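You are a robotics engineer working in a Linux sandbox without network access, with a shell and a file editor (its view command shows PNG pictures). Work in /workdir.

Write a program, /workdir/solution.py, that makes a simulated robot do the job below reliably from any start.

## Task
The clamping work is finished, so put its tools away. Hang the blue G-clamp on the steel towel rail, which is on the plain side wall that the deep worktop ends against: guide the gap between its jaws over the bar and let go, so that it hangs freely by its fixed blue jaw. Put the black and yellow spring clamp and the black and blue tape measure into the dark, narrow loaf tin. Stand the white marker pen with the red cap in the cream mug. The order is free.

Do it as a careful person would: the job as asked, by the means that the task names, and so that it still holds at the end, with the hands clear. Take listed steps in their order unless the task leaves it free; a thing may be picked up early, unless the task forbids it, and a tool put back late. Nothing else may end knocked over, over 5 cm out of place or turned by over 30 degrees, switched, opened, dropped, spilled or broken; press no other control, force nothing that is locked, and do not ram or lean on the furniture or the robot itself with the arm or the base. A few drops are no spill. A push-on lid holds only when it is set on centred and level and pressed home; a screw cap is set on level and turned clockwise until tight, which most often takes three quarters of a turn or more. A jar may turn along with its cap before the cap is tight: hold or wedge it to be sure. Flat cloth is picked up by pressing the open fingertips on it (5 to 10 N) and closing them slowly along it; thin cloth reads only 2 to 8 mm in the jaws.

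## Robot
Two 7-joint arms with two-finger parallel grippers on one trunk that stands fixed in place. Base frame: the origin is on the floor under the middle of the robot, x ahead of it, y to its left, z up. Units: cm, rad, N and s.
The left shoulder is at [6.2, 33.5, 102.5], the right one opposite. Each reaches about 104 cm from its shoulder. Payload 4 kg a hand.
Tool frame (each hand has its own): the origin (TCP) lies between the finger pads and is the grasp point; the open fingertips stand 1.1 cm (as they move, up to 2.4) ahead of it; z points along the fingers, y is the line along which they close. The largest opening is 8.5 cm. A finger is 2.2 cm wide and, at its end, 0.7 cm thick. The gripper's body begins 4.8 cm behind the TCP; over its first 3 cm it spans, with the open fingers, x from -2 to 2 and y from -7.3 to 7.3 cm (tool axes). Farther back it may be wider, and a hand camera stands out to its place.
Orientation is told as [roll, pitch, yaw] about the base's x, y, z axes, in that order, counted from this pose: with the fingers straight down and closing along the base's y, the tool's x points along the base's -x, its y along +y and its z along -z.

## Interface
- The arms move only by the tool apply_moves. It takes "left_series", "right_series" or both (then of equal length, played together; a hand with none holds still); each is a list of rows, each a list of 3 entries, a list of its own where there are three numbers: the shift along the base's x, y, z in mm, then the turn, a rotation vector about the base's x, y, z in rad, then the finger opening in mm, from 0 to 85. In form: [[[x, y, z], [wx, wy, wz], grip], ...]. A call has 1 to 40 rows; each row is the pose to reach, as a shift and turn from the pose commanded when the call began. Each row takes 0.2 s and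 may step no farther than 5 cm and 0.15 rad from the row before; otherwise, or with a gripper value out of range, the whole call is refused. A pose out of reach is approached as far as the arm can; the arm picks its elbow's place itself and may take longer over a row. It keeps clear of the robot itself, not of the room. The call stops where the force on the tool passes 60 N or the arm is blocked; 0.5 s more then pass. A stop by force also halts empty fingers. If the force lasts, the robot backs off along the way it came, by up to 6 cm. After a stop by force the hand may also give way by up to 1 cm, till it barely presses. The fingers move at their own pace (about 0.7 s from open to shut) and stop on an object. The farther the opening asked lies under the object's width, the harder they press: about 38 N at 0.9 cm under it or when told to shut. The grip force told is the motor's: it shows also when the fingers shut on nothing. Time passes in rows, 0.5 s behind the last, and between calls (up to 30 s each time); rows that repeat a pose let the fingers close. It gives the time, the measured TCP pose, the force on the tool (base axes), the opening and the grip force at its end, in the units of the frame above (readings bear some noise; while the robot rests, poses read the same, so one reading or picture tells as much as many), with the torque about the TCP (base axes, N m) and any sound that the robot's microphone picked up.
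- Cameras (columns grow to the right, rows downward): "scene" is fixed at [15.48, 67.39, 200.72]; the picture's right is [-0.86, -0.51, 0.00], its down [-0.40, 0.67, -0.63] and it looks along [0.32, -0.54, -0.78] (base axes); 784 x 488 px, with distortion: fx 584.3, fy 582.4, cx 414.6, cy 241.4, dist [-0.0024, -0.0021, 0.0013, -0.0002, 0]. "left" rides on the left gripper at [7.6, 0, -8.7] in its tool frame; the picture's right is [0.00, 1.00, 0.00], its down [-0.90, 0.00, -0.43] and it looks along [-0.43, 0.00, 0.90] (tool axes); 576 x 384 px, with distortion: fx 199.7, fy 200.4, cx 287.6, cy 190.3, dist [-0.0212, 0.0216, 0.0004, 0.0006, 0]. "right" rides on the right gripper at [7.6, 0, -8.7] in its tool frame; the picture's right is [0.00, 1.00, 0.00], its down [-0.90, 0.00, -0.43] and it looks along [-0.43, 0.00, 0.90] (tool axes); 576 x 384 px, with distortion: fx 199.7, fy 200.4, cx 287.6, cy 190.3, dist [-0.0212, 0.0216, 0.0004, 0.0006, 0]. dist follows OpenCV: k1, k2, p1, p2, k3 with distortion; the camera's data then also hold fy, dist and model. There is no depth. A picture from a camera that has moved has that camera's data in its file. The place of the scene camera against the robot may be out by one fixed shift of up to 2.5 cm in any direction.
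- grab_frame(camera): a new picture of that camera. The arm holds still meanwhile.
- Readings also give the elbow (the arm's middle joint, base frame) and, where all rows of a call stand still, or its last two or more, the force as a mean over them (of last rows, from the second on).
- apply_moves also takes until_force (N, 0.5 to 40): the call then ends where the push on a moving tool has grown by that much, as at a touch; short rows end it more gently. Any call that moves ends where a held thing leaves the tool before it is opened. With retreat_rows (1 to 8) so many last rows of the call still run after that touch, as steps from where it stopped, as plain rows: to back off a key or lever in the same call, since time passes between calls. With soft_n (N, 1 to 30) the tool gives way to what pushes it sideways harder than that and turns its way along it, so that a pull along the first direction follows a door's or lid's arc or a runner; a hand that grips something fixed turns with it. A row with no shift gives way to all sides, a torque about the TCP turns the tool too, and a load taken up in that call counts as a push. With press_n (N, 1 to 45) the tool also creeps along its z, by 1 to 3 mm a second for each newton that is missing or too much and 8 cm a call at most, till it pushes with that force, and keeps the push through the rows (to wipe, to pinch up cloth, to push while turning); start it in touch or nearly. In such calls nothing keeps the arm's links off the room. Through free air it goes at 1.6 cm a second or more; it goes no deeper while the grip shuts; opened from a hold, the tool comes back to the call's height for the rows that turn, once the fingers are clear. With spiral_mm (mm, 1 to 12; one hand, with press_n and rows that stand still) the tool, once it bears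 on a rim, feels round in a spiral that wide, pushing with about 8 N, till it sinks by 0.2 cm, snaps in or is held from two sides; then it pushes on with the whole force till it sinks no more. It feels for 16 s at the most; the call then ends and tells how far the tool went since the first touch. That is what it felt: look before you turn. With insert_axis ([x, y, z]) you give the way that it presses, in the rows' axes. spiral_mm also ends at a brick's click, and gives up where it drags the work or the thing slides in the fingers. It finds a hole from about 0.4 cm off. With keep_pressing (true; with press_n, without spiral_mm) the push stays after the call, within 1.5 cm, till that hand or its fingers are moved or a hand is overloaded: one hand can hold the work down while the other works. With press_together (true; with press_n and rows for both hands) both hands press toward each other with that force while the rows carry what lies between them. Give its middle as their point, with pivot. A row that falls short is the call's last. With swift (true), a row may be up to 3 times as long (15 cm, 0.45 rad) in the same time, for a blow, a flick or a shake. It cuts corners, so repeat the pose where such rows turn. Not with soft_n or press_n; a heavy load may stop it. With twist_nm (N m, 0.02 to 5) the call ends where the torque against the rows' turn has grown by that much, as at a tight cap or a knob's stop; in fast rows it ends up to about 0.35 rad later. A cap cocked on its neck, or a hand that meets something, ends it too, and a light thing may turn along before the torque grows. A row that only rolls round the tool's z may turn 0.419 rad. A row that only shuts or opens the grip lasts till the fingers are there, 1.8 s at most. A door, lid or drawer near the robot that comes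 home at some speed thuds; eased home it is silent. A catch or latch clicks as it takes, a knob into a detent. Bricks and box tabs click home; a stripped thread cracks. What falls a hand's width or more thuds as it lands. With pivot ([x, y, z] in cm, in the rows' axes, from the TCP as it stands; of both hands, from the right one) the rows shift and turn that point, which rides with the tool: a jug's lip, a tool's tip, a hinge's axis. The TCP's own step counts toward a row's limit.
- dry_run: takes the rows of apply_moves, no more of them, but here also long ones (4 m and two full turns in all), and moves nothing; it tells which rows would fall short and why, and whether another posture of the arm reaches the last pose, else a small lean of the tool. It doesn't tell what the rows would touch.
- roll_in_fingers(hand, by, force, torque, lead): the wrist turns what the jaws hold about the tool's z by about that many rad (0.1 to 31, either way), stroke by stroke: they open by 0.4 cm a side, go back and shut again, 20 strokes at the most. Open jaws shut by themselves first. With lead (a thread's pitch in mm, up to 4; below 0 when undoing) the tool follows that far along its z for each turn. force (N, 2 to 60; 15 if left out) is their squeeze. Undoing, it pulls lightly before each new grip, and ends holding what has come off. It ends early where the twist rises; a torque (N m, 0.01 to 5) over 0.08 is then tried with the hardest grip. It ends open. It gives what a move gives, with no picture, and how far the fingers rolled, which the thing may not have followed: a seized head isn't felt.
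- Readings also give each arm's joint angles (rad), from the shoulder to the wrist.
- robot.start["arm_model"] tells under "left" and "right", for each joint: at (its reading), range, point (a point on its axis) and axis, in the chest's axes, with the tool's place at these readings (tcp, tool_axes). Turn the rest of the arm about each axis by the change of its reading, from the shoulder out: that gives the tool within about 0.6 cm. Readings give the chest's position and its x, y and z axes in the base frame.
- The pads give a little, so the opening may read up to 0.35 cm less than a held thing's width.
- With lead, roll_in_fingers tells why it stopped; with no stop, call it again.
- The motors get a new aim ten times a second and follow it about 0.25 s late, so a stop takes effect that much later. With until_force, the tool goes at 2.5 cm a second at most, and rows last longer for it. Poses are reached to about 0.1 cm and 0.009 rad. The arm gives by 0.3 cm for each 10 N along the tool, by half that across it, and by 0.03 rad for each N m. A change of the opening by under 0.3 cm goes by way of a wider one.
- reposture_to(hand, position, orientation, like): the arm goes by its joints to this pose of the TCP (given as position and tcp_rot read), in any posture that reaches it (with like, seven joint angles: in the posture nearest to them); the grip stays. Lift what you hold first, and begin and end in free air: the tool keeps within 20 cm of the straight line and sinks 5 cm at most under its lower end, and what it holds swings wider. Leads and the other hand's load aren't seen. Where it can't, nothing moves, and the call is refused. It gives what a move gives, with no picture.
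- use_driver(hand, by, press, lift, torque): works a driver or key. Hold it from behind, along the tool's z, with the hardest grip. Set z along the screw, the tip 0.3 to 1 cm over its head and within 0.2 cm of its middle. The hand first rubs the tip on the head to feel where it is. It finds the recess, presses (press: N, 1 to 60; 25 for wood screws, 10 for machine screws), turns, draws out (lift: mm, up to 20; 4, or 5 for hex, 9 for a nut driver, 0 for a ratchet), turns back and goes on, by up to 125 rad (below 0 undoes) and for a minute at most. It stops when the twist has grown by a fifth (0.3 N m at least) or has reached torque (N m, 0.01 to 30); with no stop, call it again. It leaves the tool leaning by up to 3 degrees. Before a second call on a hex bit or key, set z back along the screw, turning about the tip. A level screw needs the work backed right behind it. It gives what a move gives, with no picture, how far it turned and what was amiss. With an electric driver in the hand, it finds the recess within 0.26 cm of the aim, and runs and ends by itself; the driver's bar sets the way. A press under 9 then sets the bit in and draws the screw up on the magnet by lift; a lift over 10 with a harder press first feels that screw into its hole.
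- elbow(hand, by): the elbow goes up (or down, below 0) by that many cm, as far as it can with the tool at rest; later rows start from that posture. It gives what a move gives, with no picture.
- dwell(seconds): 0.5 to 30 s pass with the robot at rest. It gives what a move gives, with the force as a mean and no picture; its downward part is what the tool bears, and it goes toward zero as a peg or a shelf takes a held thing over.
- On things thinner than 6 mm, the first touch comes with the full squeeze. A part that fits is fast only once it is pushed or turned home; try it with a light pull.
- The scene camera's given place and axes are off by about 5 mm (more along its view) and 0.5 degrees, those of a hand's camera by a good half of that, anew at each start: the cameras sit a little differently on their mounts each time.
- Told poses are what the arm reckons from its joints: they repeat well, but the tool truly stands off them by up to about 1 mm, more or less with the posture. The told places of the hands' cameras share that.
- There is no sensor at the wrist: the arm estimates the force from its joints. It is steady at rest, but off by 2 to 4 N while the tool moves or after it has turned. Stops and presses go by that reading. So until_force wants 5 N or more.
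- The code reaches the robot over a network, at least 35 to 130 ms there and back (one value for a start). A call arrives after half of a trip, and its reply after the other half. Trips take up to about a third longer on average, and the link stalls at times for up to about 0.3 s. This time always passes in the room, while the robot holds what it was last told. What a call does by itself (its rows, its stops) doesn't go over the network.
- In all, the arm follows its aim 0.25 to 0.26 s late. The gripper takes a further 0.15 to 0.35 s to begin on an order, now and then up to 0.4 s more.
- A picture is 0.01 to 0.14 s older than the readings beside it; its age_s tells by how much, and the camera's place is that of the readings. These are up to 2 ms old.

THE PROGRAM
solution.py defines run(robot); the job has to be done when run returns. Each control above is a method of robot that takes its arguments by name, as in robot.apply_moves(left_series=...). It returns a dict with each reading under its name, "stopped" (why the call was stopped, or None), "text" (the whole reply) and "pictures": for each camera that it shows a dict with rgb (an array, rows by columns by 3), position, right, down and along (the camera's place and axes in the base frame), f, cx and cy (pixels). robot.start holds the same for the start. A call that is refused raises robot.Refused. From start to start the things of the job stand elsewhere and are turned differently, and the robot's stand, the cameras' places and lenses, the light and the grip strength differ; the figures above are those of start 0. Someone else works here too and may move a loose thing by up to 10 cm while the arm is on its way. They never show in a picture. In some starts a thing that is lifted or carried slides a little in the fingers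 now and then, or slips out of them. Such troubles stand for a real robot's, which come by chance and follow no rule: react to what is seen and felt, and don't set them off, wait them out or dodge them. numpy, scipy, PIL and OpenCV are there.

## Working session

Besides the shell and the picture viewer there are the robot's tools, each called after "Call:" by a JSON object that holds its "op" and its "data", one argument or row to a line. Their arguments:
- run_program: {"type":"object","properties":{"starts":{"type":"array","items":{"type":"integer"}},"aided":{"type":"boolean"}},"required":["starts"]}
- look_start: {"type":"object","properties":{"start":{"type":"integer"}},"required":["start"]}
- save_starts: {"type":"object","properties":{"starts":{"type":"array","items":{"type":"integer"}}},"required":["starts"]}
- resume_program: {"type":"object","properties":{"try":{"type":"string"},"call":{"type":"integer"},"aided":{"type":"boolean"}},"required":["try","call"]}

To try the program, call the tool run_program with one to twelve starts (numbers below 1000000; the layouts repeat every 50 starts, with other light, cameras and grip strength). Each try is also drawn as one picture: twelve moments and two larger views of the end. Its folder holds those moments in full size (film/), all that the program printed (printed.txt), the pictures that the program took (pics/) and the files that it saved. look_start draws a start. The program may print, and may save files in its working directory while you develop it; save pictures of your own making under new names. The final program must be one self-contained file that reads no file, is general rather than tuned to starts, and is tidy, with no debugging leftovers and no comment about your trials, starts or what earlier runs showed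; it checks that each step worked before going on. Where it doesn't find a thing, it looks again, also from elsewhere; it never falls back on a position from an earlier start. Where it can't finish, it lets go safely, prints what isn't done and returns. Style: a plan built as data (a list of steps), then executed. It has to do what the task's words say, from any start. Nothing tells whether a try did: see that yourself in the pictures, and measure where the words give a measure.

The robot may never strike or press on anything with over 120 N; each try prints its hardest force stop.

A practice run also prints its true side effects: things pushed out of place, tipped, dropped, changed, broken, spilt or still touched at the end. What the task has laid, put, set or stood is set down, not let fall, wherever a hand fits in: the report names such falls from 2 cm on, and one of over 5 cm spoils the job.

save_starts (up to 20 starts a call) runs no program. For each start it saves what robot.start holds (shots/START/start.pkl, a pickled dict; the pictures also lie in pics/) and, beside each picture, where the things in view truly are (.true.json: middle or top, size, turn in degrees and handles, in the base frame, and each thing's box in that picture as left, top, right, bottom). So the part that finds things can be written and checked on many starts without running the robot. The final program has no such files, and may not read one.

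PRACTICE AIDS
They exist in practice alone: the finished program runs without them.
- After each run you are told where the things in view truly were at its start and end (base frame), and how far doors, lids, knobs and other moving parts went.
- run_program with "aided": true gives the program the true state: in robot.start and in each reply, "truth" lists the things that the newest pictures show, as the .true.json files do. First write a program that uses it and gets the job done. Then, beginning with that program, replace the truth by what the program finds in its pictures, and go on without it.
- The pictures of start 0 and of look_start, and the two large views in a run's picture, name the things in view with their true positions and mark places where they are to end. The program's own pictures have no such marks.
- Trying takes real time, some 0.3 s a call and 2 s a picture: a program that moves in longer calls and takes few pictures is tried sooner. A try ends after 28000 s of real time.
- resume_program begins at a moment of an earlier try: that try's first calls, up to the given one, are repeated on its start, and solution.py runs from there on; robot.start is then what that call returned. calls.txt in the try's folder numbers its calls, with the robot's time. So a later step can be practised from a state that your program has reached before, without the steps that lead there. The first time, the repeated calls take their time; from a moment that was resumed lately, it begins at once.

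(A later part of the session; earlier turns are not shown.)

```bash
cd /workdir; cat src/g_*.py src/i_*.py
```

```text
# ------------------------------------- what is where, and where it shall go

SPARE_PLACE = "worktop"
TIN_FLOOR, MUG_FLOOR, MUG_RIM = 0.4, 0.7, 9.5
SEAT = np.array([7.0, 0.7, 0])
GAP_MIDDLE = 5.3


@dataclass
class Goals:
    """Ways for a held thing, four poses each, that end where it is let go; and what each costs."""
    ways: np.ndarray
    costs: np.ndarray


def lowered(poses, costs, heights):
    return Goals(shift(np.array(heights)[:, None] * Z) @ poses[:, None], costs)


class Scene:
    """What is believed about the room. Poses are those of the things that no hand holds."""

    def __init__(self):
        self.poses, self.homes, self.last_seen, self.spare_places = {}, {}, {}, {}
        self.rail = self.bench = None

    def others(self, name):
        return [(SHAPES[each], pose) for each, pose in self.poses.items() if each != name]

    def move(self, name, pose):
        """Notes where a thing rests; what has been put into it goes along."""
        old = self.poses.get(name, pose)
        if SHAPES[name].symmetric and old[:3, 0] @ pose[:3, 0] < 0:
            pose = pose @ turn(Z, np.pi)
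        for each in [each for each, home in self.homes.items() if home == name]:
            self.poses[each] = pose @ inverse(old) @ self.poses[each]
        self.poses[name] = self.last_seen[name] = pose

    def forget(self, name):
        self.poses.pop(name, None)
        self.homes.pop(name, None)

    def solids(self, but=None):
        return [solid for shape, pose in self.others(but) for solid in shape.solids(pose)]

    def set_rail(self, rail):
        """Also sets the bench's frame: on the worktop, level with the foremost thing, x to the back."""
        self.rail = rail
        depths = carry(inverse(rail), np.array([pose[:3, 3] for pose in self.last_seen.values()] or [80 * X]))[:, 0]
        foremost = depths[abs(depths).argmin()]
        self.bench = rail @ shift(foremost, 0, WORKTOP - rail[2, 3]) @ turn(Z, 0 if foremost > 0 else np.pi)

    def fittings(self):
        """The wall and the rail."""
        if self.rail is None:
            return []
        parts = [rod("", (-RAIL_HALF, 0, 0), (RAIL_HALF, 0, 0), 2 * RAIL_RADIUS)]
        parts += [rod("", (x, RAIL_RADIUS, 0), (x, -RAIL_DEPTH, 0), 2.4 * RAIL_RADIUS) for x in (-RAIL_HALF, RAIL_HALF)]
        return [box.at(self.rail) for box in [Box(shift(0, -RAIL_DEPTH - 50, 0), (300, 50, 300))] + [part.box for part in parts]]

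    def room(self):
        """All that is fixed, with a rising allowance for whatever stands at the back of the worktop."""
        solids = TRUNK + self.fittings() + [Box(shift(0, 0, WORKTOP - 50), (300, 300, 50)), Box(shift(-75, 0, 100), (50, 300, 200))]
        if self.bench is not None:
            solids += [Box(self.bench @ shift(74, 0, 0), (50, 300, 5)),
                       Box(self.bench @ shift(27, 0, 5) @ turn(Y, -np.pi / 4) @ shift(0, 0, -50), (300, 300, 50))]
        return solids

    def no_fly(self):
        """The layer over the worktop in which loose things may stand."""
        if self.bench is None:
            return Box(shift(0, 0, WORKTOP), (300, 300, 10.5))
        return Box(self.bench @ shift(90, 0, 0), (100, 300, 10.5))

    def landmarks(self, name):
        """Points that a camera should take in to see a thing or the rail."""
        if name == RAIL:
            return carry(self.rail, RAIL_LINE[::2])
        corners = SHAPES[name].corners
        return carry(self.poses[name], corners[::len(corners) // 14 | 1])

    def goals(self, name, home):
        return {RAIL: self._on_rail, TIN: self._in_tin, MUG: self._in_mug, SPARE_PLACE: self._on_worktop}[home](name)

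    def settled_poses(self, name, home):
        """Poses in which a thing may have come to rest on the rail or in the mug."""
        if home == RAIL:
            along, skew, seat = combinations(np.arange(-18, 18.1, 0.75), np.radians(np.arange(-50, 51, 20)), [-1.5, 0, 1])
            hooks = SEAT + seat[:, None] * Y
            swing = np.arctan2(*(hooks - SHAPES[name].balance)[:, 1::-1].T)
            return self.rail @ shift(along[:, None] * X) @ turn(Z, skew) @ turn(Y, -np.pi / 2) @ turn(Z, -swing) @ shift(-hooks)
        yaw, lean = combinations(np.radians(np.arange(0, 360, 15)), np.radians([8, 16, 23, 30]))
        rim = shift(self.poses[MUG][:3, 3]) @ turn(Z, yaw) @ shift(2.5, 0, MUG_RIM) @ turn(Y, lean - np.pi / 2)
        return rim @ shift((6.7 - (MUG_RIM - MUG_FLOOR) / np.cos(lean))[:, None] * X)

    def _on_rail(self, name):
        """The gap between the jaws passes level over the bar, and then the fixed jaw comes down on it."""
        along, skew, tip, lean = combinations([-15, -11, -6, 0, 6, 11, 15], np.radians([-55, -45, -30, -15, 0, 15, 30, 45, 55]),
                                              np.radians([-4, 4, 14]), np.radians([-20, -10, 0, 10, 20]))
        seats = SEAT - (1 / np.cos(skew) - 1)[:, None] * 1.2 * Y
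        seated = shift(along[:, None] * X) @ turn(Y, lean) @ turn(X, tip) @ turn(Z, skew) @ turn(Y, -np.pi / 2) @ shift(-seats)
        lift = SEAT[0] - GAP_MIDDLE
        offsets = np.array([(0, 10.5, lift), (0, 7, lift), (0, 0, lift), (0, 0, 0)])
        ways = self.rail @ shift(along[:, None, None] * X) @ turn(X, tip)[:, None] @ shift(offsets) @ turn(X, -tip)[:, None]
        costs = (along / 18) ** 2 + skew ** 2 + skew ** 4 + 3 * abs(tip - 0.07) + 2 * abs(lean) + 6 * lean ** 2
        return Goals(ways @ shift(-along[:, None, None] * X) @ seated[:, None], costs)

    def _in_mug(self, name):
        """The pen goes in cap up, foot first."""
        leans = np.radians([-20, -10, 0, 10, 20])
        yaw, a, b = combinations(np.radians(np.arange(0, 360, 15)), leans[1:-1], leans)
        poses = turn(Z, yaw) @ turn(X, a) @ turn(Y, b - np.pi / 2) @ shift(2.3 * X)
        poses[:, 2, 3] += MUG_FLOOR - carry(poses, SHAPES[name].corners)[..., 2].min(axis=1)
        return lowered(shift(self.poses[MUG][:3, 3]) @ poses, 1.5 * abs(a) + 6 * b ** 2, [12, MUG_RIM, 4, 0])

    def _tilted(self, shape, yaws):
        """The resting attitudes with the tilts that a far reach calls for, and their resting heights."""
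        rest, yaw, a, b = combinations(range(len(shape.rests)), yaws, np.radians(np.arange(-36, 37, 9)), np.radians(np.arange(-24, 25, 12)))
        attitudes = np.array(shape.rests)[rest]
        heights = attitudes[:, 2, 3].copy()
        attitudes[:, 2, 3] = 0
        return turn(X, a) @ turn(Y, b) @ turn(Z, yaw) @ attitudes, heights, 0.8 * np.hypot(a, b)

    def _on_worktop(self, name):
        shape = SHAPES[name]
        poses, heights, costs = self._tilted(shape, np.radians(np.arange(0, 360, 30)))
        poses[:, 2, 3] = -carry(poses, shape.corners)[..., 2].min(axis=1)
        costs = costs + 0.6 * (poses[:, 2, 3] - heights)
        index, x, y = combinations(np.argsort(costs)[:300], [-4, 0, 4], [-4, 0, 4])
        poses = shift(*self.spare_places[name][:2, 3], WORKTOP) @ shift(np.c_[x, y, 0 * x]) @ poses[index]
        free = clearance(poses, shape.balls, self.solids(name)) > 0.5
        return lowered(poses[free], (costs[index] + 0.15 * np.hypot(x, y))[free], [12, 5, 2.5, 0])

    def _tin_relief(self, scale):
        """Heights of the tin's floor, walls and contents on a grid about its middle."""
        x, y = np.meshgrid(np.arange(-20 * scale, 20 * scale) / scale, np.arange(-20 * scale, 20 * scale) / scale)
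        relief = (TIN_FLOOR + 6.2 * np.maximum(np.maximum(abs(x) - 10.5, abs(y) - 4.6), 0)).astype(np.float32)
        for name in [name for name, home in self.homes.items() if home == TIN]:
            for part in SHAPES[name].parts:
                corners, layer = carry(inverse(self.poses[TIN]) @ self.poses[name], part.corners), np.zeros_like(relief)
                cv2.fillConvexPoly(layer, cv2.convexHull(((corners[:, :2] + 20) * scale).astype(np.int32)), corners[:, 2].max())
                relief = np.maximum(relief, layer)
        return relief

    def _in_tin(self, name, scale=5):
        """The thing is lowered onto the relief; low, roomy places near an end of the tin cost least."""
        shape, relief = SHAPES[name], self._tin_relief(scale)
        attitudes, heights, tilts = self._tilted(shape, np.arange(4) * np.pi / 2)
        x, y = combinations(np.arange(-8.8, 8.9, 0.8), np.arange(-2.4, 2.5, 0.6))
        widened = cv2.dilate(relief, np.ones((7, 7)))
        poses, costs = [], []
        for attitude, height, tilt in zip(attitudes, heights, tilts):
            points = carry(attitude, shape.corners)
            columns, rows = (np.round((points[:, i] + offset[:, None] + 20) * scale).astype(int) for i, offset in enumerate((x, y)))
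            z, roomy_z = ((levels[rows, columns] - points[:, 2]).max(axis=1) for levels in (relief, widened))
            drop = z - TIN_FLOOR - height
            cost = tilt + 0.5 * drop + 0.15 * (roomy_z - z) + 0.15 * np.maximum(10.3 - abs(x) - abs(points[:, 0]).max(), 0)
            for i in np.argsort(cost)[:40]:
                for above in (0, 1, 2):
                    if drop[i] + above < 4 and cost[i] < 4:
                        poses.append(shift(x[i], y[i], z[i] + above) @ attitude)
                        costs.append(cost[i] + 0.9 * above)
        return lowered(self.poses[TIN] @ np.reshape(poses, (-1, 4, 4)), np.array(costs), [12, 5, 2.5, 0])


# ------------------------------------------------------------ keeping watch

SEEK_ORDER = [G_CLAMP, MUG, SPRING_CLAMP, TAPE, TIN, MARKER]
WITHIN_REACH = np.array([(x, y) for x in (15, 45, 75, 105) for y in range(-105, 106, 30)
                         if 15 < np.hypot(x - 6, abs(y) - 33) < 100], float)
SURE = 0.45


class Eyes:
    """Brings the scene and the loads up to date from pictures."""

    def __init__(self, rig, scene):
        self.rig, self.scene = rig, scene
        self.rail_views = []

    def others(self, name):
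        held = [(SHAPES[load.name], self.rig.held(hand)) for hand, load in self.rig.loads.items() if load.name != name]
        return self.scene.others(name) + held

    def spot(self, name, picture, reach=13):
        """The best match for a resting thing at or near the place where it is thought to be."""
        shape, pose, others = SHAPES[name], self.scene.poses[name], self.others(name)
        there = settle(shape, picture, pose, others)
        near = seek(shape, picture, [pose[:2, 3]], reach, others)
        return near if near.rank > there.rank + 0.05 else there

    def scan(self, picture, places):
        """Seeks the things that are missing around the places, and fits them again among their neighbours."""
        held = [load.name for load in self.rig.loads.values()]
        missing = [name for name in SEEK_ORDER if name not in self.scene.poses and name not in held]
        for name in missing * 2:
            if name in self.scene.poses:
                sighting = settle(SHAPES[name], picture, self.scene.poses[name], self.others(name))
            else:
                sighting = seek(SHAPES[name], picture, places, 16, self.others(name))
            if sighting.merit > SURE:
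                self.scene.move(name, sighting.pose)

    def refresh(self, picture, reach=45):
        """Fixes the loose things that a hand's camera sees well and close by, and tells their names."""
        fixed = []
        for name in SEEK_ORDER:
            pose = self.scene.poses.get(name)
            if pose is not None and name not in self.scene.homes and np.linalg.norm(pose[:3, 3] - picture.eye) < reach:
                sighting = self.spot(name, picture)
                if sighting.visible > 0.85 and sighting.merit > SURE:
                    self.scene.move(name, sighting.pose)
                    fixed.append(name)
        return fixed

    def confirm(self, name, pictures, tolerance):
        """Whether a resting thing is where it is thought to be; None if no picture shows that place well."""
        shape, pose = SHAPES[name], self.scene.poses[name]
        expected, picture = max(((close_patch(each, shape, pose, self.others(name)).judge(pose), each) for each in pictures),
                                key=lambda pair: pair[0].visible)
        if expected.visible < 0.55:
            return None
        sighting = self.spot(name, picture)
        stays = np.linalg.norm((sighting.pose - pose)[:3, 3]) < tolerance or sighting.rank < expected.rank + 0.1
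        return bool(stays and sighting.match > 0.3)

    def fit_load(self, hand, pictures):
        """Finds how a held thing sits in the fingers, and tells by how much that differs from what was thought."""
        load, tool = self.rig.loads[hand], self.rig.tool(hand)
        shape, believed = SHAPES[load.name], self.rig.held(hand)
        pads = tool @ shift(0, 0, fingertip(self.rig.opening(hand)) - 0.8)
        turns = [turn(Y, np.radians([0, -15, 15, -35, 35, -60, 60, -90, 90])), turn(X, np.radians([-20, 20, -45, 45, -80, 80]))]
        seeds = pads @ np.concatenate(turns) @ inverse(pads) @ believed
        patches = [close_patch(picture, shape, seeds[:3], self.others(load.name)) for picture in pictures]

        def score(pose):
            slip, angle = apart(inverse(pads) @ pose @ inverse(believed) @ pads, np.eye(4))
            return sum(patch.fit(pose) for patch in patches) - shape.radius * (0.08 * slip ** 2 + 0.5 * angle ** 2)

        pose = max((polish(score, seed, pads, [0, 2, 3, 4]) for seed in seeds), key=score)
        pose = polish(score, pose, pads, [0, 2, 3, 4, 5], step=0.4)
        if score(pose) < score(believed) + 0.1 * shape.radius:
            return 0.0
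        load.pose = inverse(tool) @ pose
        return displacement(shape, believed, pose)

    def add_rail_view(self, picture, afresh):
        """Fits the rail to this and the earlier views, and tells how well this one bears it out."""
        views = [view for view in self.rail_views if np.linalg.norm(view.picture.eye - picture.eye) > 4] + [RailView(picture)]
        results = [fit_rail(views, self.scene.rail)] if self.scene.rail is not None else []
        if afresh:
            joints = [self.rig.arms[hand].chain(self.rig.joints(hand))[0] for hand in HANDS]
            results.append(find_rail(views, np.vstack(joints + [pose[:3, 3] for pose in self.scene.poses.values()])))
        pose, supports = max(results, key=lambda result: sum(result[1]))
        if supports[-1] > 0.25:
            near = [view for view in views if np.linalg.norm(view.picture.eye - pose[:3, 3]) < 75]
            self.rail_views = near if len(near) > 1 else views
            self.scene.set_rail(pose)
        return supports[-1] > 0.25

    def at_home(self, name, home, picture):
        """Whether a picture shows the thing at home; if so, its pose there is noted."""
        self.refresh(picture)
        shape, others = SHAPES[name], self.others(name)
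        if home == TIN:
            sighting = seek(shape, picture, [self.scene.poses[TIN][:2, 3]], 10, others, WORKTOP + TIN_FLOOR)
            inside = sighting.pose is not None and SHAPES[TIN].parts[0].box.at(self.scene.poses[TIN]).distance(sighting.pose[:3, 3]) < 0
        else:
            seeds = self.scene.settled_poses(name, home)
            patch = close_patch(picture, shape, seeds, others)
            seed = max(seeds, key=patch.fit)
            patch = close_patch(picture, shape, seed, others)
            sighting = patch.judge(polish(lambda pose: patch.fit(pose) - 0.2 * displacement(shape, seed, pose) ** 2,
                                          seed, seed, list(range(6)), step=0.4))
            inside = displacement(shape, seed, sighting.pose) < 4
        if not (inside and sighting.merit > 0.25):
            return False
        self.scene.poses[name], self.scene.homes[name] = sighting.pose, home
        return True
```

```bash
cd /workdir; cat src/h_*.py
```

```text
# ------------------------------------------------------------------ planning

PARKED = np.array([0, -0.25, 0, 1.25, 0, 1.85, 1.6])
PLAY = 2.0
HANDOVER_COST = 2.5
EASY_SQUEEZE = 13.0


def opening_for(width):
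    """How far the fingers open to take or release something so wide."""
    return np.minimum(width + PLAY, WIDE_OPEN)


@dataclass
class Grasps:
    """Tool poses in a thing's frame, with the width that each pinches."""
    tools: np.ndarray
    widths: np.ndarray
    costs: np.ndarray

    def __getitem__(self, index):
        return Grasps(self.tools[index], self.widths[index], self.costs[index])

    @property
    def openings(self):
        return opening_for(self.widths)

    def strain(self, shape, poses):
        """Cost of the squeeze that keeps the thing from turning in each grasp; the poses broadcast against the grasps.

        Flat pads resist a turn in the thing's own plane far better than one out of it.
        """
        pads = self.tools[:, :3, 3] + (fingertip(self.widths) - 1.2)[:, None] * self.tools[:, :3, 2]
        x, y, _ = (shape.balance - pads).T * shape.weight / EASY_SQUEEZE
        up = np.moveaxis(poses[..., 2, :3], -1, 0)
        return (x * x + y * y) * up[2] ** 2 + (0.3 * (x * up[1] - y * up[0])) ** 2


def site_grasps(shape):
    """Every approach to every site that keeps the open hand off the thing, with each one's bite."""
    angle, flip = combinations(np.radians(np.arange(0, 360, 12)), [0, np.pi])
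    rows = []
    for site in shape.sites:
        frame = facing(site.point, Z if abs(site.closing[2]) < 0.5 else X, site.closing) @ turn(Z, -np.pi / 2)
        tools = frame @ turn(Y, angle) @ turn(Z, flip) @ shift(0, 0, site.bite - fingertip(site.width))
        balls = np.vstack([finger_balls(opening_for(site.width)), HAND_BODY])
        free = clearance(tools[:, None] @ shift(-np.arange(0, 6, 0.7)[:, None] * Z), balls, shape.solids(np.eye(4))).min(axis=1)
        rows += [(tool, site.width, site.cost + 0.5 * max(0.6 - room, 0), site.bite) for tool, room in zip(tools, free) if room > 0.15]
    tools, widths, costs, bites = map(np.array, zip(*rows))
    return Grasps(tools, widths, costs), bites


def hand_gaps(first, second):
    """Clearance between two hands on one thing, for each pair of their grasps."""
    a, b = ([carry_balls(tool, hand_balls(opening)) for tool, opening in zip(each.tools, each.openings)] for each in (first, second))
    starts, b = np.cumsum([0] + [len(balls) for balls in b[:-1]]), np.vstack(b)
    return np.array([np.minimum.reduceat(Cluster(balls).distance(b[:, :3]) - b[:, 3], starts) for balls in a])


def cheapest_path(nodes, costs, true_cost):
    """The nodes on the cheapest way from the first to the second; only edges that come into question are worked out."""
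    checked = set()
    for _ in range(1500):
        before, path = dijkstra(costs, indices=0, return_predecessors=True)[1], [1]
        while path[0] > 0:
            path.insert(0, before[path[0]])
        if path[0] < 0:
            break
        unchecked = sorted(set(zip(path, path[1:])) - checked, key=min)
        if not unchecked:
            return nodes[path]
        a, b = unchecked[0]
        costs[a, b] = costs[b, a] = true_cost(nodes[a], nodes[b])
        checked |= {(a, b), (b, a)}
    return None


@dataclass
class Stroke:
    """Straight moves of one hand through its key poses, begun in a given posture."""
    hand: str
    keys: np.ndarray
    posture: np.ndarray
    width: float
    cost: float = 0.0
    index: int = 0

    @property
    def opening(self):
        return opening_for(self.width)


@dataclass
class Options:
    """Many possible strokes: their costs so far, the widths that they pinch, and a way to get their key poses."""
    costs: np.ndarray
    widths: np.ndarray
    keys: callable


class Planner:
    """Chooses grasps, places, viewpoints and ways that the arms can reach without touching anything."""

    def __init__(self, rig, scene):
        self.rig, self.scene = rig, scene
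        self.random = np.random.default_rng(0)
        self.site_grasps = {name: site_grasps(shape) for name, shape in SHAPES.items() if shape.sites}
        self.onward, self.tried_holds = {}, []
        self.waypoints = {hand: PARKED[None] for hand in HANDS}
        self.parked = {hand: Stroke(hand, arm.chain(PARKED[None])[2], PARKED, WIDE_OPEN) for hand, arm in rig.arms.items()}

    def _usual_room(self, hand):
        """The room as it is while the other arm is parked."""
        return self.scene.room() + [Cluster(self.sweep(self.parked[other(hand)]) + [0, 0, 0, 3])]

    def _present_room(self, hand):
        return self.scene.room() + [Cluster(self.rig.cluster(other(hand)).balls + [0, 0, 0, 3])]

    def _mount(self, hand):
        return Box(shift(self.rig.arms[hand].shoulder - 10 * Z), (7, 7, 18))

    def _postures(self, hand, keys, solids):
        """For each series of tool poses, the cost of the best way to hold the arm, and its first posture."""
        arm = self.rig.arms[hand]
        q = arm.postures(keys.reshape(-1, 4, 4)).reshape(keys.shape[:2] + (-1, 7))
        links = arm.links(arm.chain(q[:, :, :len(arm.SWIVELS)])[0])
        room = np.tile(gap(links, arm.RADII, solids, care=8.0).min(axis=1), 4)
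        margin = arm.margin(q).min(axis=1)
        jump = abs(np.diff(q, axis=1)).max(axis=(1, 3), initial=0)
        change = abs(q[:, 0] - self.rig.joints(hand))
        costs = (0.3 * np.tile(arm.SWIVELS, 4) ** 2 + 0.4 * np.sqrt(change.max(axis=-1)) + 0.03 * change.sum(axis=-1)
                 + 2 * np.maximum(0.45 - margin, 0) + 0.1 * (8 - room) + 0.3 * jump)
        costs[(margin < 0.12) | (room < 2) | (jump > 1.0)] = np.inf
        best = costs.argmin(axis=1)
        return costs.min(axis=1), q[np.arange(len(q)), 0, best]

    def _rate(self, hand, options, solids, groups=None, room=None):
        """Total costs and postures of the options, worked out until each group's best is known."""
        arm, room = self.rig.arms[hand], room or self._usual_room(hand)
        groups = np.zeros(len(options.costs), int) if groups is None else groups
        waiting = np.argsort(options.costs)[:np.isfinite(options.costs).sum()]
        best, totals, postures = np.full(groups.max(initial=0) + 1, np.inf), np.full(len(groups), np.inf), {}
        for _ in range(60):
            batch, waiting = waiting[:250], waiting[250:]
            if not len(batch):
                break
            keys = options.keys(batch)
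            steps = keys[:, :-1, None] + np.diff(keys, axis=1)[:, :, None] * np.arange(3)[:, None, None] / 3
            steps = np.concatenate([steps.reshape(len(keys), -1, 4, 4), keys[:, -1:]], axis=1)
            free = np.where(arm.slack(arm.wrists(keys)).min(axis=1) > 1.2, 1.5, -1.0)
            for balls, against, spare, chosen in [(HAND_BODY, room + solids + [self._mount(hand)], 0.7, True)] + [
                    (finger_balls(opening_for(width)), self.scene.fittings() + solids, 0.0, options.widths[batch] == width)
                    for width in np.unique(options.widths[batch])]:
                chosen = chosen & (free > 0.2)
                free[chosen] = np.minimum(free[chosen], clearance(steps[chosen], balls, against, 2.2).min(axis=1) - spare)
            batch, keys, free = (each[free > 0.2] for each in (batch, keys, free))
            if len(batch):
                costs, q = self._postures(hand, keys, room + solids)
                totals[batch] = options.costs[batch] + costs + 0.6 * (1.5 - free) ** 2
                postures.update(zip(batch, q))
                np.minimum.at(best, groups[batch], totals[batch])
                waiting = waiting[options.costs[waiting] + 0.5 < best[groups[waiting]]]
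        return totals, postures

    def _traced(self, hand, keys, q, solids):
        """The exact first posture, if the arm can follow the keys from it."""
        arm = self.rig.arms[hand]
        q, reached = arm.follow(q, keys[0], rounds=8)
        way = [q]
        for pose in [pose for a, b in zip(keys, keys[1:]) for pose in between(a, b, 3.0, 0.15)]:
            q, arrived = arm.follow(q, pose)
            way.append(q)
            reached &= arrived
        way = np.array(way)
        fine = reached and arm.margin(way).min() > 0.06 and gap(arm.links(arm.chain(way)[0]), arm.RADII, solids).min() > 1
        return way[0] if fine else None

    def _strokes(self, hand, options, totals, postures, room=None):
        """The rated options that bear a close check, best first."""
        for index in np.argsort(totals)[:min(25, np.isfinite(totals).sum())]:
            keys = options.keys(np.array([index]))[0]
            posture = self._traced(hand, keys, postures[index], room or self._usual_room(hand))
            if posture is not None:
                yield Stroke(hand, keys, posture, options.widths[index], totals[index], index)

    def _best(self, hand, options, solids, room):
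        """The best of the options to which the arm has a way from where it is."""
        strokes = self._strokes(hand, options, *self._rate(hand, options, solids, room=room), room)
        return next((stroke for stroke in islice(strokes, 4) if self.route(hand, stroke.posture, rounds=1) is not None), None)

    def _pinches(self, name):
        """Grasps from above with the fingertips just off the worktop: their tool poses, and how each holds the thing."""
        grasps, bites = self.site_grasps[name]
        tools = self.scene.poses[name] @ grasps.tools
        index, roll = combinations(np.flatnonzero((tools[:, 2, 2] < -0.55) & (abs(tools[:, 2, 1]) < 0.3)), np.radians(np.arange(-24, 25, 6)))
        grasps, tools = grasps[index], tools[index]
        points = tools[:, :3, 3] + (fingertip(grasps.widths) - bites[index])[:, None] * tools[:, :3, 2]
        faces = points[:, 2] + np.outer([-0.5, 0.5], grasps.widths * tools[:, 2, 1])
        tools = about(points, (roll - np.arcsin(tools[:, 2, 1]))[:, None] * unit(np.cross(tools[:, :3, 1], Z))) @ tools
        lowest = np.minimum(*[tools[:, 2, 3] + fingertip(opening) * tools[:, 2, 2] - 1.1 * abs(tools[:, 2, 0])
                              - (opening / 2 + 0.7) * abs(tools[:, 2, 1]) for opening in (grasps.widths, grasps.openings)])
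        back = np.maximum(WORKTOP + 0.08 - lowest, 0) / -tools[:, 2, 2]
        tools, grasps.tools = (each @ shift(-back[:, None] * Z) for each in (tools, grasps.tools))
        tips = tools[:, 2, 3] + fingertip(grasps.widths) * tools[:, 2, 2] + np.outer([-0.5, 0.5], grasps.widths * tools[:, 2, 1])
        bites = (faces - tips).min(axis=0) + 0.6 * abs(tools[:, 2, 0])
        grasps.costs += (2 * np.maximum(0.7 - bites, 0) ** 2 + (1 + 0.5 * SHAPES[name].weight) * abs(roll) + 0.5 * (1 + tools[:, 2, 2])
                         + sum(apart(grasps.tools, inverse(hold))[1] < 0.5 for each, hold in self.tried_holds if each == name))
        return tools[bites > -0.3], grasps[bites > -0.3]

    def _pick_options(self, hand, name):
        """Strokes that pinch and lift a thing. Where its weight would twist it, it is first reared up on its far end."""
        pose, shape, arm = self.scene.poses[name], SHAPES[name], self.rig.arms[hand]
        tools, holds = self._pinches(name)
        index, rear = combinations(np.arange(len(tools)), np.radians([0, 40, 65]))
        useful = (rear == 0) | (holds.strain(shape, pose)[index] > 1.2)
        tools, holds, rear = tools[index[useful]], holds[index[useful]], rear[useful]
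        pads = tools[:, :3, 3] + tools[:, :3, 2]
        axes = unit(np.cross(Z, carry(pose, np.array([shape.balance]))[0] - pads))
        motions = np.stack([about(pads, share * rear[:, None] * axes) for share in (0, 1 / 3, 2 / 3, 1)], axis=1)
        sunk = WORKTOP - carry(motions @ pose, shape.corners[::3])[..., 2].min(axis=-1)
        rising = shift((sunk - sunk[:, :1])[..., None] * Z) @ motions @ tools[:, None]
        keys = np.stack([arm.eased(shift(12 * Z) @ tools), tools @ shift(-5 * Z), *np.moveaxis(rising, 1, 0),
                         shift(3 * Z) @ rising[:, -1], arm.eased(shift(12 * Z) @ rising[:, -1])], axis=1)
        holds.costs += holds.strain(shape, motions[:, -1] @ pose) + 0.8 * rear
        return Options(holds.costs, holds.widths, lambda batch: keys[batch]), holds

    def _place_options(self, hand, name, goals, grasps):
        """Every goal with every grasp: the way in, and then the hand drawn back."""
        arm, count = self.rig.arms[hand], len(grasps.costs)
        costs = goals.costs[:, None] + grasps.costs + grasps.strain(SHAPES[name], goals.ways[:, -1:])
        for key in (1, -1):
            costs[arm.slack(carry(goals.ways[:, key], arm.wrists(grasps.tools))) < 1.2] = np.inf
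        costs[carry(goals.ways[:, -1], arm.wrists(grasps.tools))[..., 2] < WORKTOP + 8] = np.inf

        def keys(batch):
            tools = goals.ways[batch // count] @ grasps.tools[batch % count, None]
            tools[:, 0] = arm.eased(tools[:, 0])
            return np.concatenate([tools, tools[:, [-1, 0]] @ shift(-5 * Z)], axis=1)

        return Options(costs.ravel(), np.tile(grasps.widths, len(goals.costs)), keys)

    def _direct_costs(self, hand, name, goals, grasps, each=True):
        """What it costs to bring the thing home in each grasp, or in the most promising ones."""
        groups = np.tile(np.arange(len(grasps.costs)), len(goals.costs))
        options = self._place_options(hand, name, goals, grasps)
        totals = self._rate(hand, options, self.scene.solids(name), groups * each)[0]
        return totals.reshape(-1, len(grasps.costs)).min(axis=0, initial=np.inf)

    def _passing_costs(self, name, grasps, onward):
        """What it costs to pass the thing from each grasp to each site grasp of the other hand, and go on."""
        gaps = hand_gaps(grasps, self.site_grasps[name][0])
        return np.where(gaps > 0.8, HANDOVER_COST + 0.5 * np.maximum(3 - gaps, 0) + onward, np.inf)

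    def _onward_costs(self, hand, name, home):
        """What it costs a hand to bring the thing home from each site grasp, with one more handover at most."""
        if (name, home) not in self.onward:
            grasps, goals = self.site_grasps[name][0], self.scene.goals(name, home)
            direct = {each: self._direct_costs(each, name, goals, grasps) for each in HANDS}
            self.onward[name, home] = {each: np.minimum(
                direct[each], grasps.costs + self._passing_costs(name, grasps, direct[other(each)]).min(axis=1)) for each in HANDS}
        return self.onward[name, home][hand]

    def pick(self, name, home, hands=HANDS):
        """The best stroke to pick a thing up for its way home, and how the thing will then sit in the tool."""
        goals, solids, rated, found = self.scene.goals(name, home), self.scene.solids(name), [], []
        self.onward.clear()
        for hand in hands:
            options, holds = self._pick_options(hand, name)
            holds.costs, postures = self._rate(hand, options, solids, np.arange(len(holds.costs)))
            rated.append((hand, options, holds, postures, np.argsort(holds.costs)[:min(120, np.isfinite(holds.costs).sum())]))
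        for passing in (False, True):
            for hand, options, holds, postures, good in [each for each in rated if len(each[-1])]:
                totals = np.full(len(holds.costs), np.inf)
                if passing:
                    onward = self._onward_costs(other(hand), name, home)
                    totals[good] = holds.costs[good] + self._passing_costs(name, holds[good], onward).min(axis=1)
                else:
                    totals[good] = self._direct_costs(hand, name, goals, holds[good], each=False)
                stroke = next(self._strokes(hand, options, totals, postures), None)
                if stroke:
                    found.append((stroke, inverse(holds.tools[stroke.index])))
            if any(stroke.cost < 2 * HANDOVER_COST for stroke, _ in found):
                break
        if not found:
            raise Setback(f"no grasp of the {name} leads to the {home}")
        return min(found, key=lambda each: each[0].cost)

    def still_clear(self, stroke, name):
        """Whether a stroke still keeps the hand off everything but the named thing."""
        way = np.concatenate([between(a, b, 1.0, 0.1) for a, b in zip(stroke.keys, stroke.keys[1:])])
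        balls = np.vstack([finger_balls(stroke.opening), HAND_BODY])
        return clearance(way, balls, self.scene.solids(name) + self.scene.fittings()).min() > 0

    def _present_grasp(self, hand):
        return Grasps(inverse(self.rig.loads[hand].pose)[None], np.array([self.rig.opening(hand)]), np.zeros(1))

    def place(self, hand, home):
        """The best stroke that brings what the hand holds home, if there is one."""
        name = self.rig.loads[hand].name
        options = self._place_options(hand, name, self.scene.goals(name, home), self._present_grasp(hand))
        return self._best(hand, options, self.scene.solids(name), self._present_room(hand))

    def handover(self, giver, home, limit=np.inf):
        """Strokes of giver and taker, and the thing's pose in the taker's tool, if that costs under the limit."""
        name, taker, grasp = self.rig.loads[giver].name, other(giver), self._present_grasp(giver)
        shape, grasps = SHAPES[name], self.site_grasps[name][0]
        costs = self._passing_costs(name, grasp, self._onward_costs(taker, name, home))[0]
        room = self.scene.room() + [self.scene.no_fly()]
        for index in np.argsort(costs)[:min(6, (costs < limit).sum())]:
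            places = self.random.uniform([38, -12, 114], [60, 12, 130], (2500, 3))
            poses = shift(places) @ spin(Rotation.random(len(places), self.random).as_rotvec())
            pair = Grasps(np.array([grasp.tools[0], grasps.tools[index]]), np.array([grasp.widths[0], grasps.widths[index]]), None)
            totals = pair.strain(shape, poses[:, None]).sum(axis=1)
            keys = {giver: poses[:, None] @ pair.tools[0] @ shift(np.array([[0], [-8]]) * Z),
                    taker: poses[:, None] @ pair.tools[1] @ shift(np.array([[-8], [0]]) * Z)}
            for hand, arm in self.rig.arms.items():
                wrists = arm.wrists(keys[hand])
                totals += 0.06 * np.maximum(15 - wrists[:, 0, 1] * np.sign(arm.shoulder[1]), 0)
                totals[(arm.slack(wrists).min(axis=1) < 4) | (wrists[:, 0, 2] < WORKTOP + 20)] = np.inf
            chosen, postures = np.argsort(totals)[:min(200, np.isfinite(totals).sum())], {}
            for hand in HANDS:
                if len(chosen):
                    costs_of_hand, postures[hand] = self._postures(hand, keys[hand][chosen], room)
                    totals[chosen] += costs_of_hand
            for i in np.argsort(totals[chosen])[:min(20, np.isfinite(totals[chosen]).sum())]:
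                strokes = []
                for hand, width in zip((giver, taker), pair.widths):
                    beside = Cluster(self.rig.arms[other(hand)].balls(postures[other(hand)][i]) + [0, 0, 0, 4])
                    series = keys[hand][chosen[i]]
                    posture = self._traced(hand, series, postures[hand][i], room + [beside])
                    if posture is not None and clearance(series, hand_balls(opening_for(width)), room + [beside]).min() > 2:
                        strokes.append(Stroke(hand, series, posture, width))
                if len(strokes) == 2:
                    return strokes[0], strokes[1], inverse(pair.tools[1])
        return None

    def sweep(self, stroke):
        """Balls around all that an arm passes through in a stroke."""
        arm, q, balls = self.rig.arms[stroke.hand], stroke.posture, []
        for key in stroke.keys:
            q = arm.follow(q, key, rounds=8)[0]
            balls += [arm.balls(q), carry_balls(key, hand_balls(stroke.opening))]
        return np.vstack(balls)

    def viewpoint(self, hand, points, distance, direction, beside=None, count=5000):
        """A pose from which the hand's camera sees the points, from about the given distance and direction.

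        beside is a stroke that the other arm is about to make.
        """
        arm, middle, burden = self.rig.arms[hand], points.mean(axis=0), self.rig.burden(hand)
        wanted = unit(unit(direction) + self.random.normal(size=(count, 3)) * self.random.uniform(0, 0.7, (count, 1)))
        reach = self.random.uniform(0.9, 1.3, count) + self.random.exponential(0.15, count)
        cameras = facing(middle + wanted * distance * reach[:, None], -wanted, self.random.normal(size=(count, 3)))
        cameras = cameras @ spin(self.random.uniform([-0.55, -0.4, 0], [0.05, 0.4, 0], (count, 3)))
        tools = cameras @ inverse(CAMERA_IN_TOOL)
        rival = self.sweep(beside) if beside else self.rig.cluster(other(hand)).balls
        rays = unit(carry(inverse(cameras), points))
        seen = (abs(rays[..., 0]) < 1.25 * rays[..., 2]) & (abs(rays[..., 1]) < 0.85 * rays[..., 2])
        seen &= ~hidden(CAMERA_IN_TOOL[None, :3, 3], carry(inverse(tools), points), burden)
        seen &= ~hidden(cameras[:, :3, 3], points[None], rival[::2])
        askew = np.arccos(np.clip(wanted @ unit(direction), -1, 1))
        costs = 4 * (1 - seen.mean(axis=1)) + 1.5 * askew + 1.5 * reach
        solids, room = self.scene.solids() + [self.scene.no_fly()], self._present_room(hand) + [Cluster(rival + [0, 0, 0, 7])]
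        costs[(seen.mean(axis=1) < 0.5) | (arm.slack(arm.wrists(tools)) < 3)] = np.inf
        fair = np.flatnonzero(np.isfinite(costs))
        costs[fair[clearance(tools[fair], burden, room + solids) < 3]] = np.inf
        options = Options(costs, np.full(count, self.rig.opening(hand)), lambda batch: tools[batch, None])
        return self._best(hand, options, solids, room)

    def _hazard(self, hand, q):
        """How far each posture overtaxes the grip; that counts most where the load would fall to the floor."""
        load = self.rig.loads.get(hand)
        if not load:
            return np.zeros(q.shape[:-1])
        poses = self.rig.arms[hand].chain(q)[2] @ load.pose
        overhang = self.scene.no_fly().distance(poses[..., :3, 3] * [1, 1, 0] + WORKTOP * Z).clip(0, 5)
        return np.maximum(self._present_grasp(hand).strain(SHAPES[load.name], poses) - 1, 0) * (1 + 2 * overhang)

    def route(self, hand, goal, rounds=3):
        """Postures from the present one to the goal, between which the joints can go straight, if there are any."""
        arm, start, burden = self.rig.arms[hand], self.rig.joints(hand), self.rig.burden(hand)
        solids = self.scene.room() + self.scene.solids() + [self.rig.cluster(other(hand))]

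        def room(q):
            places, _, poses = arm.chain(q)
            return np.minimum(gap(arm.links(places), arm.RADII, solids) - 1,
                              clearance(poses, burden, solids + [self.scene.no_fly(), self._mount(hand)]))

        ends = np.array([start, goal])
        tight = room(ends)[:, None] - 0.3

        def effort(a, b):
            """The length of a straight piece, weighted by its hazard; zero if it is blocked."""
            if any(abs(a - q).max() < 0.05 and unit(b - a) @ unit(aim - q) > 0.9 for q, aim in self.rig.refusals):
                return 0.0
            way = np.linspace(a, b, 3 + int(abs(b - a).sum() / 0.08))
            passable = (room(way) > np.minimum((tight + 8 * cdist(ends, way, "chebyshev")).min(axis=0), 3.0)).all()
            return passable * (np.linalg.norm(b - a) * (1 + self._hazard(hand, way).mean()) + 0.3)

        if 0 < effort(start, goal) < np.linalg.norm(goal - start) + 0.5:
            return ends
        for _ in range(rounds):
            samples = np.vstack([self.waypoints[hand], self._postures_near(hand, start, goal)])
            samples = samples[(arm.margin(samples) > 0.15) & (room(samples) > 3.2)]
            nodes = np.vstack([ends, samples[np.argsort(self._hazard(hand, samples) // 3, kind="stable")[:170]]])
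            hazards = sum(self._hazard(hand, nodes + share * (nodes[:, None] - nodes)) for share in (0.1, 0.3, 0.5)) / 8
            path = cheapest_path(nodes, cdist(nodes, nodes) * (1 + hazards + hazards.T) + 0.3, effort)
            if path is not None:
                self.waypoints[hand] = np.vstack([path[1:-1], self.waypoints[hand][:25]])
                return path
        return None

    def _postures_near(self, hand, start, goal, count=900):
        """Random postures about the straight way between two, drawn toward the open air."""
        arm = self.rig.arms[hand]
        samples = start + (goal - start) * self.random.uniform(-0.4, 1.4, (count, 1)).clip(0, 1)
        samples += self.random.normal(size=samples.shape) * self.random.uniform(0, 0.9, (count, 1)) ** 2
        poses = arm.chain(samples)[2]
        open_air = self.random.normal(arm.shoulder * [1, 0.6, 1] + [35, 0, 35], 14, (count, 3))
        poses[:, :3, 3] += self.random.uniform(0, 1, (count, 1)) * (open_air - poses[:, :3, 3])
        return arm.follow(samples, poses)[0]
```

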